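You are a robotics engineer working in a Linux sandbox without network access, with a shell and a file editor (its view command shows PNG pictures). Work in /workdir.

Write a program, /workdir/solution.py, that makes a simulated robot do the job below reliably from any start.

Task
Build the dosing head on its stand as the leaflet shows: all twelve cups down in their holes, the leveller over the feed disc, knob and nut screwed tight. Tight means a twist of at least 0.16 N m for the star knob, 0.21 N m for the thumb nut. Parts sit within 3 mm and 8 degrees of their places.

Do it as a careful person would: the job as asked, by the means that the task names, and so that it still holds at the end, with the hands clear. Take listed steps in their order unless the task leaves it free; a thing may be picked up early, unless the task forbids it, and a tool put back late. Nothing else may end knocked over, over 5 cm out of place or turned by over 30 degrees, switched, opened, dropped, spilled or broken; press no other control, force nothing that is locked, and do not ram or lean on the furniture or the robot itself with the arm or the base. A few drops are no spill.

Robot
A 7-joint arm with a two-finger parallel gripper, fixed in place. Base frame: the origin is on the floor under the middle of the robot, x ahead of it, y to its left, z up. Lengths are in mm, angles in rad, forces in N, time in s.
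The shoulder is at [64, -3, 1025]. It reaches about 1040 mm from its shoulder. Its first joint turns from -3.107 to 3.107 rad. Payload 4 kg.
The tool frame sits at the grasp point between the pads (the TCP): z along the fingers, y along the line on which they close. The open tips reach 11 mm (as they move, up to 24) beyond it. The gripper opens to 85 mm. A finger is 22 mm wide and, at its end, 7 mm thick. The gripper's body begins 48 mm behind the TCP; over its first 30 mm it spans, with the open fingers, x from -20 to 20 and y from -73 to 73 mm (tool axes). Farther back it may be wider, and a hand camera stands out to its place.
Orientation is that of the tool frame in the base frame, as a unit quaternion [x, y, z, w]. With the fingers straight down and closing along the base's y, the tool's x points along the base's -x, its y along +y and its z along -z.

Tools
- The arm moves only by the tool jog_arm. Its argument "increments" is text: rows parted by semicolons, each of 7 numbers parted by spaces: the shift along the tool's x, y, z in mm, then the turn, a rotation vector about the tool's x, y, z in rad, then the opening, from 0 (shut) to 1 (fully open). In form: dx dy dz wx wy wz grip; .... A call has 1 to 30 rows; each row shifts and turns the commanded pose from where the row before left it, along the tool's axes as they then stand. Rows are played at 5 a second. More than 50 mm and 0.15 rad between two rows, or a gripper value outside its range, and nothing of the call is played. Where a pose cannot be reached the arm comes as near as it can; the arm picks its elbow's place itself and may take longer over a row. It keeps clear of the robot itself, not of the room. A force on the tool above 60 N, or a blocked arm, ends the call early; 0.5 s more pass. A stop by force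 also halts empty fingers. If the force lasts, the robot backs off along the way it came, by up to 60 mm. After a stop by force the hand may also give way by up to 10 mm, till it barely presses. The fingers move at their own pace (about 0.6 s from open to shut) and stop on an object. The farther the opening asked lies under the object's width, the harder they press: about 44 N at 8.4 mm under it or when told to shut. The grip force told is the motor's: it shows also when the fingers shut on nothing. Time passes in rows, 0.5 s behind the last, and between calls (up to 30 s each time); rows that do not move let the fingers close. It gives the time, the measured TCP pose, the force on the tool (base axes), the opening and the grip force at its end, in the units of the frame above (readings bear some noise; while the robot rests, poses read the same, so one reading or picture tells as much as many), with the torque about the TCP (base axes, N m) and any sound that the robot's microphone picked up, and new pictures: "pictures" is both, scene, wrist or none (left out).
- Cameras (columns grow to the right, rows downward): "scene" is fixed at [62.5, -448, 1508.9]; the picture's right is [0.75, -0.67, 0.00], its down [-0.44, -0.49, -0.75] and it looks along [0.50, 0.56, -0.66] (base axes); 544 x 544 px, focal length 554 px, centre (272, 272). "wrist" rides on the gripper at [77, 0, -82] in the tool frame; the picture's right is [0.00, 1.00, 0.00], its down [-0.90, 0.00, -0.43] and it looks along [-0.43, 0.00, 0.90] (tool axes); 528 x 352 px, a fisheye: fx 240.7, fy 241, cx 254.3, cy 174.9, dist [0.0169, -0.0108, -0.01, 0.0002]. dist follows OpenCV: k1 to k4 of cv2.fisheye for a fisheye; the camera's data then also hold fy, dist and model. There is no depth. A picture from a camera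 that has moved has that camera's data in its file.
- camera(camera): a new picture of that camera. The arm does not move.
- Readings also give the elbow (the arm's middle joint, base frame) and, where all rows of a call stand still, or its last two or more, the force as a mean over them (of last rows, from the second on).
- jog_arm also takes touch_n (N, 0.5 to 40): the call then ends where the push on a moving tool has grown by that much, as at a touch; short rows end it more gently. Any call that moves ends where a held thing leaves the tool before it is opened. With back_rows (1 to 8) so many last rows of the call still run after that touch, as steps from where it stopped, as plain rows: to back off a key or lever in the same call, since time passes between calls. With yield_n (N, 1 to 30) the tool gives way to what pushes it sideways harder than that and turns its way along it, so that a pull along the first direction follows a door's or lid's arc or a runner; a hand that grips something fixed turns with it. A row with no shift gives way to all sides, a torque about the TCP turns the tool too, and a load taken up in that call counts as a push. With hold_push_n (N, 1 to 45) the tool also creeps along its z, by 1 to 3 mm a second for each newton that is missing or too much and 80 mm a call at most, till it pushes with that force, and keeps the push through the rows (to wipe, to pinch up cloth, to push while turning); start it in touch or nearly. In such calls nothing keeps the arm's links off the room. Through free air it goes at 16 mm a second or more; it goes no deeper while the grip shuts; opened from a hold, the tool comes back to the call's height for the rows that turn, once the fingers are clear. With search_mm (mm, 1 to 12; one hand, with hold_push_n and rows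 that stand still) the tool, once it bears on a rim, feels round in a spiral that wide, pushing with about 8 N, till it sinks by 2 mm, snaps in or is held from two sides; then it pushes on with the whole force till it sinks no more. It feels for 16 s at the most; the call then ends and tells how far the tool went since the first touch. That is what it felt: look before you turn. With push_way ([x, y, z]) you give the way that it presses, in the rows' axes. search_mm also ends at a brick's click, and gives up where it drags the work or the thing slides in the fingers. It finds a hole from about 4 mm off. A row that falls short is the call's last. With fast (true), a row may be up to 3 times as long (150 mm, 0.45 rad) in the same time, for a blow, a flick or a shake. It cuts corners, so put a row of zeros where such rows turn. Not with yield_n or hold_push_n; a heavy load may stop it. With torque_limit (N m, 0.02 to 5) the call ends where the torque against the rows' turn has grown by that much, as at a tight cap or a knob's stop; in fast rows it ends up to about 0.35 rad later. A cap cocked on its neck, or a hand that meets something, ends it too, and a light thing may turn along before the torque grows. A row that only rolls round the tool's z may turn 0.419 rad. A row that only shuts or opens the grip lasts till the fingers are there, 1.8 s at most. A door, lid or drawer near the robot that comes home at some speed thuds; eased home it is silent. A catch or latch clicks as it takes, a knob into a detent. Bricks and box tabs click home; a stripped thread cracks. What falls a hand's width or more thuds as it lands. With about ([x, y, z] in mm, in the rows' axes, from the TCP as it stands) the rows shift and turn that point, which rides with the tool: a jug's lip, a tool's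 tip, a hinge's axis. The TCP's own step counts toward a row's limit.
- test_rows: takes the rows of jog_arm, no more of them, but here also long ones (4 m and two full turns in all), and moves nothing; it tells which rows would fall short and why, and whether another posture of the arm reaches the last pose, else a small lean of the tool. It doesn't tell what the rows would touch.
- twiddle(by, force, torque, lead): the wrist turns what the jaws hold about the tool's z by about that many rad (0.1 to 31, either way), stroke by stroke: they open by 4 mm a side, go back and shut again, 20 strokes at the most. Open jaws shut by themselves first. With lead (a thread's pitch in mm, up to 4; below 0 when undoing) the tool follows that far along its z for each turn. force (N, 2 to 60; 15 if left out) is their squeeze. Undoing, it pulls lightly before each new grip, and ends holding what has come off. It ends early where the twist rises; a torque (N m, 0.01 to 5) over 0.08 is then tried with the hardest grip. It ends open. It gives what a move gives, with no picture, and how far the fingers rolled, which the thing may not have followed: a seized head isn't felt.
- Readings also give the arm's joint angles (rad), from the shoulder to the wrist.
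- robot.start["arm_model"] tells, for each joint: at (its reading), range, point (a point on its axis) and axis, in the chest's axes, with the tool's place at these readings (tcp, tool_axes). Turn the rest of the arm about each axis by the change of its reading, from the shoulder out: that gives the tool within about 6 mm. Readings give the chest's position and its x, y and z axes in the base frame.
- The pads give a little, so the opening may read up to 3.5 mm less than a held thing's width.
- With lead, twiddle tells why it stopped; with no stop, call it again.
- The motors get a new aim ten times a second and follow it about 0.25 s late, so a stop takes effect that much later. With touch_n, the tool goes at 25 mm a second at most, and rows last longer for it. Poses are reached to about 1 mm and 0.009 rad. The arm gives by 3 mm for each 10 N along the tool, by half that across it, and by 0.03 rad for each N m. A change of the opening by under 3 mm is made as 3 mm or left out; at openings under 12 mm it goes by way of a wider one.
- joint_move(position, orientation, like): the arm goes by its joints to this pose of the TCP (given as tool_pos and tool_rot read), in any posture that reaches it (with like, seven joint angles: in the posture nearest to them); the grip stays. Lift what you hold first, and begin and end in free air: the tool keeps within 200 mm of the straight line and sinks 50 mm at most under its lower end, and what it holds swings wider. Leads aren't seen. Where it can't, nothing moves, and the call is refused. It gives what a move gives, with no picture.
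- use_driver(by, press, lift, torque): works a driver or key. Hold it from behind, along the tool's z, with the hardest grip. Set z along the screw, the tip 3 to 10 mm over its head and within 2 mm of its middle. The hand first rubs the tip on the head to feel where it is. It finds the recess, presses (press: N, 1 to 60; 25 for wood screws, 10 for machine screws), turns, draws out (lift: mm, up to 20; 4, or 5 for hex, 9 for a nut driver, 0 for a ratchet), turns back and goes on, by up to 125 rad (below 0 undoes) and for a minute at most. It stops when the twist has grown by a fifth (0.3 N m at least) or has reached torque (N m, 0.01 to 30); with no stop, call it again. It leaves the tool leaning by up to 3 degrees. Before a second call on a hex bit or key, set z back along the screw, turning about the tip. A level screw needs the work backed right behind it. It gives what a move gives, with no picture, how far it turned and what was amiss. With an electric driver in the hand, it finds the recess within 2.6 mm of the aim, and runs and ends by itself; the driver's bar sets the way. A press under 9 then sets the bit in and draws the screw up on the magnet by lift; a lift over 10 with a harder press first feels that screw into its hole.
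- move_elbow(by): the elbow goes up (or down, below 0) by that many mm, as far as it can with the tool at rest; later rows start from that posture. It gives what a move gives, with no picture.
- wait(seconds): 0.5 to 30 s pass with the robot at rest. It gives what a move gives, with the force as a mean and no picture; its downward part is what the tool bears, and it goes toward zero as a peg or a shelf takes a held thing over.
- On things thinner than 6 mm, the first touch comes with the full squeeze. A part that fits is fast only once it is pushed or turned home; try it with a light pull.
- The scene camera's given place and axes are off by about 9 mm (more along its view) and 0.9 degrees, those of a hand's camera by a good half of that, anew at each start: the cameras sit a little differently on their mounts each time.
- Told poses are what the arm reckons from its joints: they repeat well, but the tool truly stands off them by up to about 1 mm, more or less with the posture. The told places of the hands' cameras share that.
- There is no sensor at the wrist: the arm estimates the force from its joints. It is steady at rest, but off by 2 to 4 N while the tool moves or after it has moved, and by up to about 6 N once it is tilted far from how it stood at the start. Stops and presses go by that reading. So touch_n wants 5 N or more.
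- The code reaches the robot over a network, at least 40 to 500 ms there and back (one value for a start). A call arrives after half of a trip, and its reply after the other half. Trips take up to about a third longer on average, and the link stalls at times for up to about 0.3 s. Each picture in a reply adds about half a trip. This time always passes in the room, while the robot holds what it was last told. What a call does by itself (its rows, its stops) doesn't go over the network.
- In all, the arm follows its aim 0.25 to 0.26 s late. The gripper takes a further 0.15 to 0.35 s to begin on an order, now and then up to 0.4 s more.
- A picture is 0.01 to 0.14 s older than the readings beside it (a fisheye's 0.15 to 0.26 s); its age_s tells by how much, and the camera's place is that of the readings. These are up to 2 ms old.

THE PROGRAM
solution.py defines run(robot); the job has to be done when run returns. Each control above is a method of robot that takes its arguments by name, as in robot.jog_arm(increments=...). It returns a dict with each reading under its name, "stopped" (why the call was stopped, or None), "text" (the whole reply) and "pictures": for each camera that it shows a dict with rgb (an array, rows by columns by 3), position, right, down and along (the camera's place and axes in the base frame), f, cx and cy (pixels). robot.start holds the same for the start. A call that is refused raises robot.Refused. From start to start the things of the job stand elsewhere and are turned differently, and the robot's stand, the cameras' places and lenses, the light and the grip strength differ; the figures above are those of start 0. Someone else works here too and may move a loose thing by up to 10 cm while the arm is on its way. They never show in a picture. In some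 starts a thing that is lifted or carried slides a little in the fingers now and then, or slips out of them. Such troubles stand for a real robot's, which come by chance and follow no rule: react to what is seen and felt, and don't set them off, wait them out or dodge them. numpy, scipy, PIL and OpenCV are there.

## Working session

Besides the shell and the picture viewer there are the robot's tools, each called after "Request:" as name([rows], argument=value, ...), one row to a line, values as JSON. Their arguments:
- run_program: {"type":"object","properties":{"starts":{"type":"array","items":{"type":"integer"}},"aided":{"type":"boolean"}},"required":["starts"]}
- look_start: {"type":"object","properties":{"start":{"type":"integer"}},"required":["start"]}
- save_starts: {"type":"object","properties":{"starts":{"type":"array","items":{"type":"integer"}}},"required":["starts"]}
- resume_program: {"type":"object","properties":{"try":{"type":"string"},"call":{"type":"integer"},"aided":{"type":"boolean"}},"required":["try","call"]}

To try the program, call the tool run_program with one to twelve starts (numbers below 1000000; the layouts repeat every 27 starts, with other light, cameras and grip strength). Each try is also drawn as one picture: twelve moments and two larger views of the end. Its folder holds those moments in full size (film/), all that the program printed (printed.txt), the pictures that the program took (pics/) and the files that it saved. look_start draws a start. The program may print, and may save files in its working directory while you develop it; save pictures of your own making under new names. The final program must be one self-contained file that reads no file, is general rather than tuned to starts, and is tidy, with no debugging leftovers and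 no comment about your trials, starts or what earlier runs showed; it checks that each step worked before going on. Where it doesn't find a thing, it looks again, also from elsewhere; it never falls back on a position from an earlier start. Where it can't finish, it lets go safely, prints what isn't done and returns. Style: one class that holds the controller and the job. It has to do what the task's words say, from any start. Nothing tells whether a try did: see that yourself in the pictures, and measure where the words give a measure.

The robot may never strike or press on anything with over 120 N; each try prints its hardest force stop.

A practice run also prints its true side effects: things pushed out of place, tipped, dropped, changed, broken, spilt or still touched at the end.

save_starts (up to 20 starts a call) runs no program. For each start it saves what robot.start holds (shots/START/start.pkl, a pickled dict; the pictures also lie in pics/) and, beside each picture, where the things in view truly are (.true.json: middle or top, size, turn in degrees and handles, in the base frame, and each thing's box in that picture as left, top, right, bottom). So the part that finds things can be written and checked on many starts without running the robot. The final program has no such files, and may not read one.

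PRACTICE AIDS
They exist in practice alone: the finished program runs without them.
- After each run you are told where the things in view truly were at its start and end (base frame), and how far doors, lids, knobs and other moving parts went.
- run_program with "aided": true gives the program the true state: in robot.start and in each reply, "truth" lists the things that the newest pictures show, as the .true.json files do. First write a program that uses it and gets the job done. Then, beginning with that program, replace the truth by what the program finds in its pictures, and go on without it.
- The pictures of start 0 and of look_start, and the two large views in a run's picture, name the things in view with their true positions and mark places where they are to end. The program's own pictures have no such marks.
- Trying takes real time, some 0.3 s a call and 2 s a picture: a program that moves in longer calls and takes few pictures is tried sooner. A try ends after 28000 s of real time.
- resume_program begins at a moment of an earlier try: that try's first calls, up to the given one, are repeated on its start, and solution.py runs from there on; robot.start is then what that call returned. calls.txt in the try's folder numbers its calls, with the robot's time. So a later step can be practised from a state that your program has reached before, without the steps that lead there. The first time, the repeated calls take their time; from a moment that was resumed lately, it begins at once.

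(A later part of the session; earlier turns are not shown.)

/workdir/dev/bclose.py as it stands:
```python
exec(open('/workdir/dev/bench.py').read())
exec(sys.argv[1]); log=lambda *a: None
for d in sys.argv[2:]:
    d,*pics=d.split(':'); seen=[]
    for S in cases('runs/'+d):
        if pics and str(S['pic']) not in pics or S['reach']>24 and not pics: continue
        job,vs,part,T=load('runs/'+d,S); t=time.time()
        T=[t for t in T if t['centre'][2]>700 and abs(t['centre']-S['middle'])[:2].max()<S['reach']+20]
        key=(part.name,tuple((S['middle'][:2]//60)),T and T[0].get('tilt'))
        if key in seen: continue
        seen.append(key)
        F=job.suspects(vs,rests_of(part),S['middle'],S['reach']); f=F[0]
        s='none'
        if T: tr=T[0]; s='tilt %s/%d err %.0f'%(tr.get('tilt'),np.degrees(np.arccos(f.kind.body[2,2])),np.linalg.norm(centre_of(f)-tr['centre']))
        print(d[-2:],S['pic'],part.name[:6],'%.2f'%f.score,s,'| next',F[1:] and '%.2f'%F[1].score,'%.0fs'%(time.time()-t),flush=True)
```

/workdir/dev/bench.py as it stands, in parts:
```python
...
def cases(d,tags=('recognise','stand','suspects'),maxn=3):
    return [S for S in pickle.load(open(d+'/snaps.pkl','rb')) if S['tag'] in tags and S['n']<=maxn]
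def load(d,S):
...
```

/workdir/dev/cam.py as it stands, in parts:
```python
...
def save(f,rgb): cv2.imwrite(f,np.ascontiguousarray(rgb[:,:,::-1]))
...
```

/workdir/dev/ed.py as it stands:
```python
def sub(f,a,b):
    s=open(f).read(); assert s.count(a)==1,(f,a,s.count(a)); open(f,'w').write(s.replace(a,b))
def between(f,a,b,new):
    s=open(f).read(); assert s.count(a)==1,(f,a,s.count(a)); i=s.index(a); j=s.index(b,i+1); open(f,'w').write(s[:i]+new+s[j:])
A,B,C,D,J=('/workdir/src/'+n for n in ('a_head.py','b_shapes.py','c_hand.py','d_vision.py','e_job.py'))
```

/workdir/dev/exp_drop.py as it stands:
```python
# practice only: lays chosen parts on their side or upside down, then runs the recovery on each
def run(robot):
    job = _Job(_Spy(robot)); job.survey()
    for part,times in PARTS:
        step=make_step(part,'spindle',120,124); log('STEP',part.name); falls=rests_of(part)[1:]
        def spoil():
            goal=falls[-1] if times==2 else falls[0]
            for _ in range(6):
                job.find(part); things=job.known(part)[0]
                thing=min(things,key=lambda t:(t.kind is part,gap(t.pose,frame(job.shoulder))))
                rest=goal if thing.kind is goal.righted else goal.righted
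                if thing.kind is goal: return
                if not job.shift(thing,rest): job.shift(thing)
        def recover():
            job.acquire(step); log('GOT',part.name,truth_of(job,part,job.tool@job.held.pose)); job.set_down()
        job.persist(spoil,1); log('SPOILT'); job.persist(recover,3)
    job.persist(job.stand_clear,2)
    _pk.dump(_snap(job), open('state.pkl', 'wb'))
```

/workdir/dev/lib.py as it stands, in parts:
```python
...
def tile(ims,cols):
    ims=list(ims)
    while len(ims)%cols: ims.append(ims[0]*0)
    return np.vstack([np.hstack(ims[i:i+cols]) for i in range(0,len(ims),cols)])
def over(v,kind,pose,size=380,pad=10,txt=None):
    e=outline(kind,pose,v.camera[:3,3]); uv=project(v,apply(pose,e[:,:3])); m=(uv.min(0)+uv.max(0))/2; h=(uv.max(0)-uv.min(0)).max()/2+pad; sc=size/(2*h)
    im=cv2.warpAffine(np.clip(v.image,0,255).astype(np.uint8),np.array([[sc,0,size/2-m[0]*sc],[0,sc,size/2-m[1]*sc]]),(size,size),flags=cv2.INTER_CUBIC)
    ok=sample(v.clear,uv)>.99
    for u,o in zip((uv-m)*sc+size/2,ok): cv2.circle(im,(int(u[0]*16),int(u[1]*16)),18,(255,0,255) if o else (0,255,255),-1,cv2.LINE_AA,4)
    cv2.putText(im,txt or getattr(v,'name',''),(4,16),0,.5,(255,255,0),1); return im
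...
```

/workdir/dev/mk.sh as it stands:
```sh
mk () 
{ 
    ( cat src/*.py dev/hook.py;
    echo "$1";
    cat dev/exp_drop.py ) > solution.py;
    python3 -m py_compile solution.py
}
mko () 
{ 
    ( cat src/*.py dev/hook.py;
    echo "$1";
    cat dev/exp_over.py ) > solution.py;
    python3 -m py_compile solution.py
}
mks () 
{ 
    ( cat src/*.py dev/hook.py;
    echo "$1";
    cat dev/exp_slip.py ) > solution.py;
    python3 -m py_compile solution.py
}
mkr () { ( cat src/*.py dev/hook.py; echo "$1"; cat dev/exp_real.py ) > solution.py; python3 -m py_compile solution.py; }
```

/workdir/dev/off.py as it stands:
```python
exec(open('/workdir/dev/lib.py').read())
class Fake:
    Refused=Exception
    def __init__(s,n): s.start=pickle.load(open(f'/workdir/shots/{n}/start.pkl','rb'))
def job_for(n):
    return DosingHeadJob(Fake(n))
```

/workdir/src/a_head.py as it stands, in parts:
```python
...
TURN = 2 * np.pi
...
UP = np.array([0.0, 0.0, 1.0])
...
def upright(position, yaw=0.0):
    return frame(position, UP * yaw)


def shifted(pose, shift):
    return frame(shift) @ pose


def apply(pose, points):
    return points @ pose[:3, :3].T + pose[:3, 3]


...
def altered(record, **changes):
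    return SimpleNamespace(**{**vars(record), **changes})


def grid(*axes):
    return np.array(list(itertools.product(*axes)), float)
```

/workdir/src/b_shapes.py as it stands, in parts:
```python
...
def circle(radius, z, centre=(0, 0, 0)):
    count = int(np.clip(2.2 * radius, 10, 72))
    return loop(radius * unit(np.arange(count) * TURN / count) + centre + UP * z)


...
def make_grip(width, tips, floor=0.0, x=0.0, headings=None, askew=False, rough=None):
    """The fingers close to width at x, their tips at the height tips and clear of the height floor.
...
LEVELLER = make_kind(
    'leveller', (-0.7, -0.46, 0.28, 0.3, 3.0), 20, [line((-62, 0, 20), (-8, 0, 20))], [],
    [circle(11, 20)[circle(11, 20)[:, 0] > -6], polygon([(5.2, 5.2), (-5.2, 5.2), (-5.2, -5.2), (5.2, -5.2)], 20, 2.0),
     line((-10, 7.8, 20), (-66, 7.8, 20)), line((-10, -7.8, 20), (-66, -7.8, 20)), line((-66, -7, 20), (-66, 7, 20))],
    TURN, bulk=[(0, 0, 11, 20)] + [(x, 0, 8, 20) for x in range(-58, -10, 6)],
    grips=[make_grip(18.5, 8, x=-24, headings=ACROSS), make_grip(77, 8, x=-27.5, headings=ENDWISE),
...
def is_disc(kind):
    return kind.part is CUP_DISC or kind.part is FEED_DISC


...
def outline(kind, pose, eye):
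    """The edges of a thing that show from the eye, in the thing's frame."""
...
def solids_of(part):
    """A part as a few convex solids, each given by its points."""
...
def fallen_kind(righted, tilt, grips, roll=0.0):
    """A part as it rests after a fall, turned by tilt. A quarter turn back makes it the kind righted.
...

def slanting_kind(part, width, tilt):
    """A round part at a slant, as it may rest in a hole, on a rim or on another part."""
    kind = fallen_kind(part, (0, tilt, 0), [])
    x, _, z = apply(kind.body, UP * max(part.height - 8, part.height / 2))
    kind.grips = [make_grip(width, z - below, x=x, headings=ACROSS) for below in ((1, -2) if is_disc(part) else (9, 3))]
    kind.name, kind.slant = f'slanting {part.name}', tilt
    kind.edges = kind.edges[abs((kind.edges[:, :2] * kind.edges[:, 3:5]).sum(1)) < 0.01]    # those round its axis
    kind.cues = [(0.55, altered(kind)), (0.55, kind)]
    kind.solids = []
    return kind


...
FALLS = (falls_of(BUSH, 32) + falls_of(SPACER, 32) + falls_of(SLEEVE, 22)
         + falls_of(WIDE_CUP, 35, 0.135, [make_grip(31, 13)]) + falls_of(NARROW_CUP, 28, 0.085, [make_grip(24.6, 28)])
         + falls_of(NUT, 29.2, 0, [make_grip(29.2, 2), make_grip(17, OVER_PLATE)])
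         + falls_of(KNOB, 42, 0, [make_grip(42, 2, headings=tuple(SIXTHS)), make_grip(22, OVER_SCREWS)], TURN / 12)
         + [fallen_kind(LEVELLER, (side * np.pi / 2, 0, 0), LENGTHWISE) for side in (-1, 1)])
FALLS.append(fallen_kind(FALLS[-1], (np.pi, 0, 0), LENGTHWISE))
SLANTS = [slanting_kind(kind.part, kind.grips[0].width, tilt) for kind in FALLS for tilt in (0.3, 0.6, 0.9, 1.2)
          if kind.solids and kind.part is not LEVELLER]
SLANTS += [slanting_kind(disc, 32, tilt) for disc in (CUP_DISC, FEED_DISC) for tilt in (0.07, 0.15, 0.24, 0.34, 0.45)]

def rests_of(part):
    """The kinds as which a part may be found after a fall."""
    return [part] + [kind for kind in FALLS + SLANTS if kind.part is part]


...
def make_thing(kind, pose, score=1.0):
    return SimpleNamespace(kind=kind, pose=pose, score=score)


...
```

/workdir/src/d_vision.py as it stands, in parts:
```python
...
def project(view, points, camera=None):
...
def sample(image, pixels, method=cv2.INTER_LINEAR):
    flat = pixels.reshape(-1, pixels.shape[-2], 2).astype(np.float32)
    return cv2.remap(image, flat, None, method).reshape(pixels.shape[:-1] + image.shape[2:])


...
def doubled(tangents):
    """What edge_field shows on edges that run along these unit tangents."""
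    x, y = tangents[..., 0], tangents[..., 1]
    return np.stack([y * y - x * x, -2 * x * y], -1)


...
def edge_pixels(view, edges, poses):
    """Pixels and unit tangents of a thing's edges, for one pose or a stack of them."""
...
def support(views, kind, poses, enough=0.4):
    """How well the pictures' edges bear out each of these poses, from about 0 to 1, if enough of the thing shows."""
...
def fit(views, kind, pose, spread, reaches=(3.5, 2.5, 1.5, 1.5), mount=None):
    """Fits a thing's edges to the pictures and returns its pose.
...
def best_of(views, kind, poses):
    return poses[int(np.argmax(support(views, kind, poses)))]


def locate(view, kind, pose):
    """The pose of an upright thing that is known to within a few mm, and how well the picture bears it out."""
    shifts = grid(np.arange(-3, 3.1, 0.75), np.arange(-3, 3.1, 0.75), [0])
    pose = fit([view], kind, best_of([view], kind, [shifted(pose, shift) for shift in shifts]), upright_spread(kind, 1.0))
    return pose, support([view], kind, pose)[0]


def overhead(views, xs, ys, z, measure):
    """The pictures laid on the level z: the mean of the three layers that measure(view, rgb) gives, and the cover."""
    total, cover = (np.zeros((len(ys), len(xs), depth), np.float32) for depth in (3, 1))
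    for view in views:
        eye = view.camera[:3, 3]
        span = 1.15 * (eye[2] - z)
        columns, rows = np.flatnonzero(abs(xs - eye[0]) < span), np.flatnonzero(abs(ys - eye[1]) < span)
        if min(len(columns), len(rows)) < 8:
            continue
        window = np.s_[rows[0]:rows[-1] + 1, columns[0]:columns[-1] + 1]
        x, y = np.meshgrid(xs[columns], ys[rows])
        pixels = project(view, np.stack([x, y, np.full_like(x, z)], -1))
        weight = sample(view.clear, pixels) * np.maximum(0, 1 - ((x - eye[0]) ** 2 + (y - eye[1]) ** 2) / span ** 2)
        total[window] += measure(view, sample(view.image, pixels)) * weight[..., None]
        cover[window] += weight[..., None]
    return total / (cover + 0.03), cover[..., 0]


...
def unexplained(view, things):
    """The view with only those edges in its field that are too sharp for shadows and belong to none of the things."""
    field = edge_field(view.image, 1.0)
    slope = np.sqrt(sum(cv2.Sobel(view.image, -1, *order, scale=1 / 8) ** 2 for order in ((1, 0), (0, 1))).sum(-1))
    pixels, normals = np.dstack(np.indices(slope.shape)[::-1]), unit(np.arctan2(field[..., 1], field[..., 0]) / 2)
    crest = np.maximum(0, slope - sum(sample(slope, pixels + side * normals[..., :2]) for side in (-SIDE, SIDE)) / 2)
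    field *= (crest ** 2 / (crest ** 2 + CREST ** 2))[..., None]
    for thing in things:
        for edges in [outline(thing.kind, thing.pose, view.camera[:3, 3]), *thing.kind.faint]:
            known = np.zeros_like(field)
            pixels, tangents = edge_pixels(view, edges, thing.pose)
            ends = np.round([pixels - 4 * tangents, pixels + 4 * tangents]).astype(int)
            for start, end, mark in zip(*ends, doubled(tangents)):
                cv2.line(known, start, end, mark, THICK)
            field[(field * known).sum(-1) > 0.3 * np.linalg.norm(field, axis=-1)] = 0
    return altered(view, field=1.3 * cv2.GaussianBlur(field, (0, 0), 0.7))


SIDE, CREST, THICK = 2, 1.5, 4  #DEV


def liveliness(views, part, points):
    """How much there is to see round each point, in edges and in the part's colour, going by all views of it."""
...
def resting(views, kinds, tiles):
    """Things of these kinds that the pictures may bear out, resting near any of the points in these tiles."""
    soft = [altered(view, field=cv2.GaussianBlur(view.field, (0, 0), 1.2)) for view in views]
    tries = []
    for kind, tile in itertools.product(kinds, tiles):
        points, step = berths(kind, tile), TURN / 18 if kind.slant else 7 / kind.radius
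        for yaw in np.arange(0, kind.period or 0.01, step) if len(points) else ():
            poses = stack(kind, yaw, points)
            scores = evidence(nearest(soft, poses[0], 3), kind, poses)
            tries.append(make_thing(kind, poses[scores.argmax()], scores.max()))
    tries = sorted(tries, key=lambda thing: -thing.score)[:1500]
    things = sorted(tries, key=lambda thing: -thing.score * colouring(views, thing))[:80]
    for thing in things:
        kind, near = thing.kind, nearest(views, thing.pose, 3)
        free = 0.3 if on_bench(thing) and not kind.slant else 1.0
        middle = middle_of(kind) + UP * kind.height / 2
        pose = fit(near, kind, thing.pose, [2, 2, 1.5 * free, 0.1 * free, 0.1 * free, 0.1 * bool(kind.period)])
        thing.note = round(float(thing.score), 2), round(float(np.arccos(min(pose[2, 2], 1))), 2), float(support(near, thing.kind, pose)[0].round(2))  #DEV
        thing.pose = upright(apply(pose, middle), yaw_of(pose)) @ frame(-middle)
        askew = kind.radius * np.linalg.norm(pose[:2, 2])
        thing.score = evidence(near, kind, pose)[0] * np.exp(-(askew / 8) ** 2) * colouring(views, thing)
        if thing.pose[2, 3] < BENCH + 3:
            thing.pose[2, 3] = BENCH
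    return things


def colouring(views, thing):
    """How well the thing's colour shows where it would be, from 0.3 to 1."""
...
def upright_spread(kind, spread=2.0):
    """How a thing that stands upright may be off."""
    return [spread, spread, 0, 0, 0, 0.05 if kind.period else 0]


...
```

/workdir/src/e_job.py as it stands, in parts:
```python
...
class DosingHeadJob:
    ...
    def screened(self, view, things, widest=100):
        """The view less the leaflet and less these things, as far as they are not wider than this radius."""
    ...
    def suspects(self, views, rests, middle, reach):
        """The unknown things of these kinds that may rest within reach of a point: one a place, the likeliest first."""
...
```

```bash
cd /workdir && cat > /tmp/a.py <<'E'
exec(open('/workdir/dev/bench.py').read())
ims=[]
for d,pics in (('runs/033_start58',(206,242,203)),('runs/033_start41',(184,214))):
    for S in cases(d):
        if S['pic'] in pics:
            job,vs,part,T=load(d,S)
            us=[unexplained(job.screened(v,[job.stand]+job.loose,40),[job.stand]+job.built) for v in vs]
            R=rests_of(part); R=[R[2]] if S['pic']==206 else R
            f=job.suspects(vs,R,S['middle'],24)[0]; k,p=f.kind,f.pose
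            ims+=[over(v,k,p,220,8) for v in vs]
            for u in us: u.image=np.dstack([np.linalg.norm(u.field,axis=2)*200]*3)
            ims+=[over(v,k,p,220,8) for v in us]
save('/tmp/a.png',tile(ims,6))
E
python3 /tmp/a.py | cut -c1-110
```

```text
suspects 24 [('toppled wide cup', [545.0, 683.0, 740.0], 0.24, (0.16, 0.0, 0.29)), ('toppled wide cup', [594.0
suspects 24 [('upturned wide cup', [577.0, 608.0, 740.0], 0.3, (0.39, 0.02, 0.42)), ('upturned wide cup', [542
suspects 24 [('upturned wide cup', [545.0, 223.0, 740.0], 0.36, (0.36, 0.05, 0.42)), ('slanting wide cup', [53
suspects 24 [('upturned narrow cup', [592.0, -370.0, 740.0], 0.46, (0.43, 0.02, 0.62)), ('toppled narrow cup',
suspects 24 [('slanting narrow cup', [707.0, 107.0, 807.0], 0.3, (0.21, 0.05, 0.32)), ('slanting narrow cup', 
```

View /tmp/a.png

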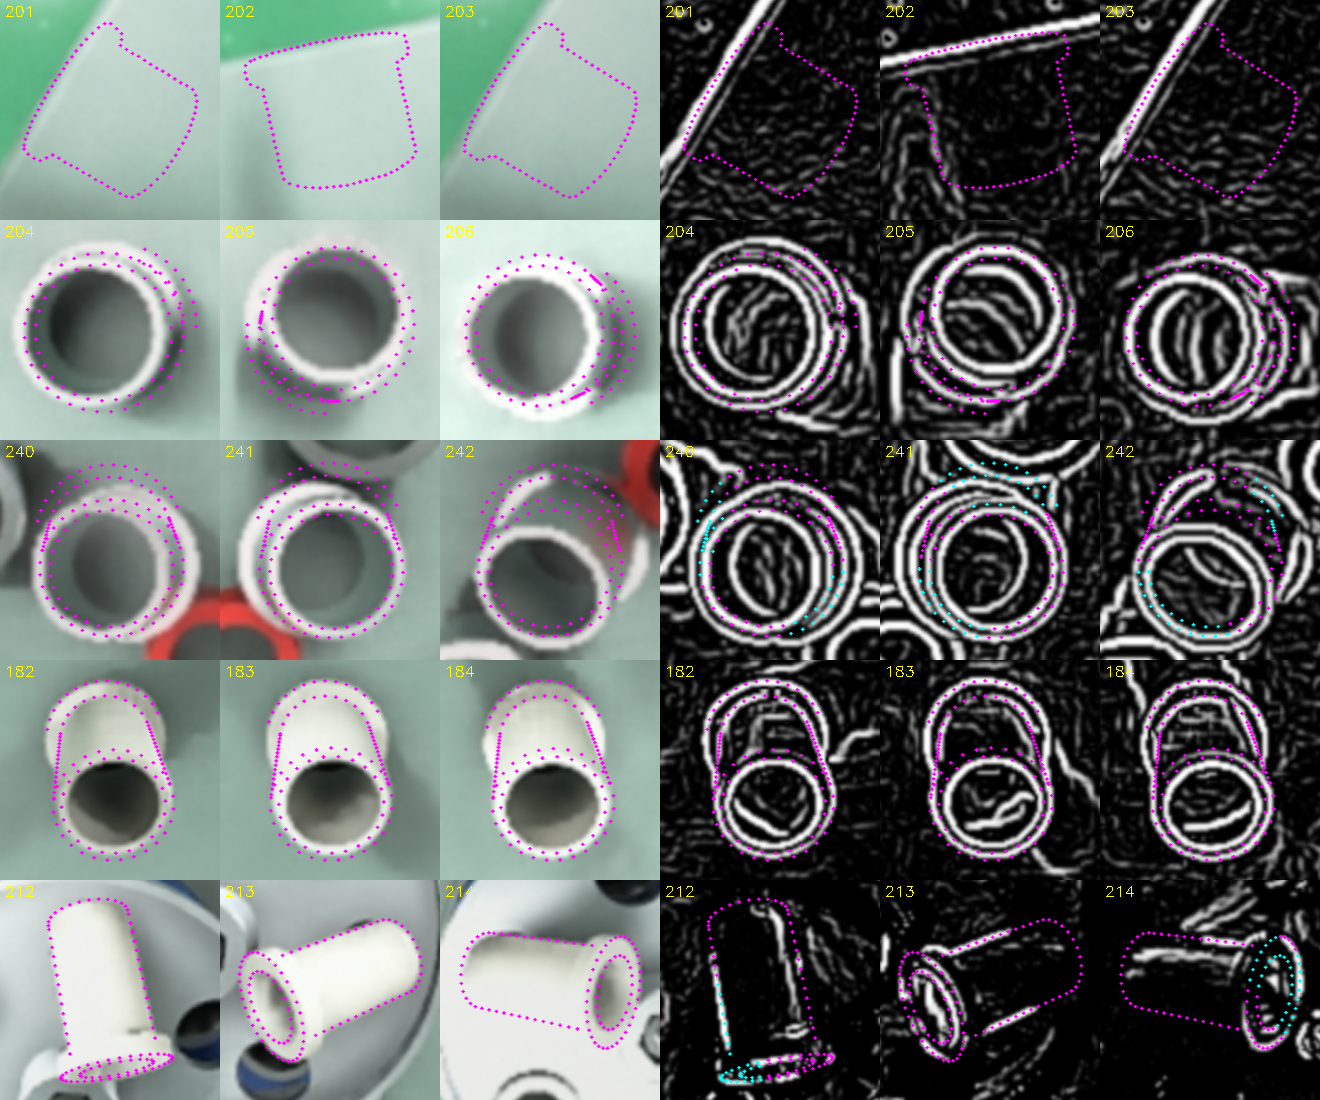

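```bash
cd /workdir && cat > /tmp/e.py <<'E'
exec(open('/workdir/dev/ed.py').read())
sub(D,"""        pose = fit(near, kind, thing.pose, [2, 2, 1.5 * free, 0.1 * free, 0.1 * free, 0.1 * bool(kind.period)])
""","""        spread = [1.5, 1.5, 1.5 * free, 0.1 * free, 0.1 * free, 0.1 * bool(kind.period)]
        pose = fit(near, kind, best_near(near, kind, thing.pose), spread, (2.5, 2, 1.5, 1.5))
""")
between(D,"def locate(view","def overhead(",'''def best_near(views, kind, pose):
    """The best of the poses that lie within a few mm of this one, at its height."""
    steps = np.arange(-3, 3.1, 0.75)
    return best_of(views, kind, [shifted(pose, shift) for shift in grid(steps, steps, [0])])


def locate(view, kind, pose):
    """The pose of an upright thing that is known to within a few mm, and how well the picture bears it out."""
    pose = fit([view], kind, best_near([view], kind, pose), upright_spread(kind, 1.0))
    return pose, support([view], kind, pose)[0]


''')
sub(D,"""    for thing in things:
        for edges in [outline(""","""    explained = np.zeros(slope.shape, np.uint8)
    for thing in things:
        if is_disc(thing.kind):     # it hides what came before it
            rim = project(view, apply(thing.pose, circle(thing.kind.radius - 2, thing.kind.face)[:, :3]))
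            cv2.fillConvexPoly(explained, np.round(rim).astype(np.int32), 0)
        for edges in [outline(""")
sub(D,"""            field[(field * known).sum(-1) > 0.3 * np.linalg.norm(field, axis=-1)] = 0
""","""            explained[(field * known).sum(-1) > 0.3 * np.linalg.norm(field, axis=-1)] = 1
    field[explained > 0] = 0
""")
sub(D,"for side in (-SIDE, SIDE)","for side in (-2, 2)"); sub(D,"CREST ** 2","2.0"); sub(D,"mark, THICK)","mark, 4)"); sub(D,"SIDE, CREST, THICK = 2, 1.5, 4  #DEV\n\n\n","")
between(B,"def slanting_kind(","    kind.grips = [make_grip(width, z - below",'''def slanting_kind(righted, width, tilt):
    """A round part at a slant, as it may rest in a hole, on a rim or on another part."""
    part, kind = righted.part, fallen_kind(righted, (0, tilt, 0), [])
    x, _, z = apply(kind.body, UP * (part.height / 2 + np.sign(np.cos(tilt)) * max(part.height / 2 - 8, 0)))
''')
sub(B,"""    kind.name, kind.slant = f'slanting {part.name}', tilt
""","""    kind.name, kind.slant, kind.period = f'slanting {part.name}', min(tilt, np.pi - tilt), TURN
""")
sub(B,"""    kind.cues = [(0.55, altered(kind)), (0.55, kind)]
""","""    kind.cues = [(0.55, altered(kind, solids=[apply(kind.body, solid) for solid in solids_of(part)])), (0.55, kind)]
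""")
between(B,"SLANTS = [","SLANTS += [slanting_kind(disc",'''SLANTS = [slanting_kind(kind.righted, kind.grips[0].width, tilt) for kind in FALLS if kind.part is not LEVELLER
          for tilt in ((0.3, 0.6, 0.9, 1.2) if kind.solids else (np.pi - 0.33,))]
''')
E
python3 /tmp/e.py; (python3 dev/bclose.py pass 033_start41:184:214:223:146:110:217 > /tmp/o1.txt 2>&1 & python3 dev/bclose.py pass 033_start58:62:206:242:254:203:59:239:245:248 > /tmp/o2.txt 2>&1; wait); cat /tmp/o1.txt /tmp/o2.txt | pr -2 -t -w 130;  source dev/mk.sh; mkr "WHICH=(1,3,6,9,10,12,13,15,16,17,18,19)"; cp -r src v/src_034
```

```text
41 110 wide c 0.53 tilt 0/0 err 1 | next 0.10 4s		 58 203 wide c 0.25 none | next 0.22 4s
41 146 wide c 0.51 tilt 0/0 err 1 | next 0.10 4s		 58 206 wide c 0.38 tilt 180/0 err 1 | next 0.09 4s
41 184 narrow 0.48 tilt 180/180 err 1 | next 0.05 4s		 58 239 wide c 0.39 tilt 160/161 err 2 | next 0.01 77s
41 214 narrow 0.46 tilt 49/51 err 0 | next 0.09 23s		 58 242 wide c 0.39 tilt 160/180 err 6 | next 0.17 8s
41 223 narrow 0.24 none | next 0.18 4s				 58 245 wide c 0.12 none | next 0.11 7s
58 59 wide c 0.33 tilt 180/82 err 24 | next 0.24 19s		 58 248 wide c 0.13 none | next 0.00 7s
58 62 wide c 0.48 tilt 180/180 err 2 | next 0.13 4s		 58 254 wide c 0.41 tilt 180/161 err 5 | next [] 7s
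```

```bash
cd /workdir && cat > /tmp/a.py <<'E'
exec(open('/workdir/dev/bench.py').read())
ims=[]; log=lambda *a:0
for d,pics in (('runs/033_start58',(62,206,254,220)),('runs/033_start41',(110,184))):
    for S in cases(d):
        if S['pic'] in pics:
            job,vs,part,T=load(d,S); t=min(T,key=lambda t:np.linalg.norm(t['centre']-S['middle']))
            us=[unexplained(job.screened(v,[job.stand]+job.loose,40),[job.stand]+job.built) for v in vs]
            k=rests_of(part)[2 if t['tilt']>90 else 0]
            p=best_near(us,k,upright((*t['centre'][:2],740))); q=fit(us,k,p,[1,1,0,0,0,0],(1.5,1.5)); print(S['pic'],t['tilt'],p[:2,3]-t['centre'][:2],q[:2,3]-p[:2,3],support(us,k,p),support(us,k,q),[round(locate(u,k,p)[1],2) for u in us],[(locate(u,k,p)[0]-p)[:2,3].round(1) for u in us],colouring(us,make_thing(k,p)))
            rs=np.arange(8,21,.25); zs=np.arange(-2,50,1.)
            M=np.zeros((len(zs),len(rs)))
            for u in us:
                pp=locate(u,k,p)[0]
                for j,r in enumerate(rs):
                    px,tg=edge_pixels(u,circle(r,0),np.array([shifted(pp,UP*z) for z in zs])); M[:,j]+=(sample(u.field,px)*doubled(tg)).sum(-1).mean(1)/3
            im=cv2.resize(np.dstack([np.clip(M[::-1]*255,0,255)]*3),(len(rs)*4,len(zs)*6),interpolation=0)
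            for r in range(8,21,2): cv2.putText(im,str(r),(int((r-8)*16)-4,10),0,.33,(255,255,0),1)
            for z in range(0,50,5): cv2.putText(im,str(z),(0,int((49-z)*6+7)),0,.33,(0,255,0),1)
            ims.append(im)
save('/tmp/a.png',tile(ims,6))
E
python3 /tmp/a.py | sed 's/np.float64//g; s/array//g'| cut -c1-210
```

```text
62 180 [0.   2.25] [ 0.21 -0.06] [0.58] [0.59] [(0.65), (0.62), (0.63)] [([ 0.3, -0.5]), ([0.7, 0.3]), ([ 0.9, -0.4])] 0.9347188387978584
206 180 [0.75 0.75] [0.33 0.21] [0.47] [0.44] [(0.66), (0.48), (0.46)] [([0.4, 0.1]), ([-3.6, -0.4]), ([-0.3, -0.3])] 0.9399666838188452
220 0 [1.5 0. ] [-0.24  0.11] [0.71] [0.73] [(0.72), (0.74), (0.73)] [([-0.3, -0.1]), ([-0.4,  0.1]), ([0. , 0.3])] 0.8872845209169469
254 180 [0.75 0.  ] [ 0.04 -0.19] [0.51] [0.51] [(0.6), (0.57), (0.46)] [([-0.2, -0.9]), ([-0. , -0.1]), ([-1.2,  0.9])] 0.765776711166003
110 0 [0.75 0.  ] [ 0.11 -0.08] [0.67] [0.68] [(0.63), (0.72), (0.74)] [([ 0.9, -0.9]), ([ 0.2, -0.1]), ([ 0.1, -0.3])] 0.7724317319353393
184 180 [ 0.   -0.75] [-0.03 -0.21] [0.59] [0.59] [(0.67), (0.61), (0.65)] [([-0.3, -0.1]), ([-0. , -0.5]), ([0.9, 0.8])] 0.74249293143822
```

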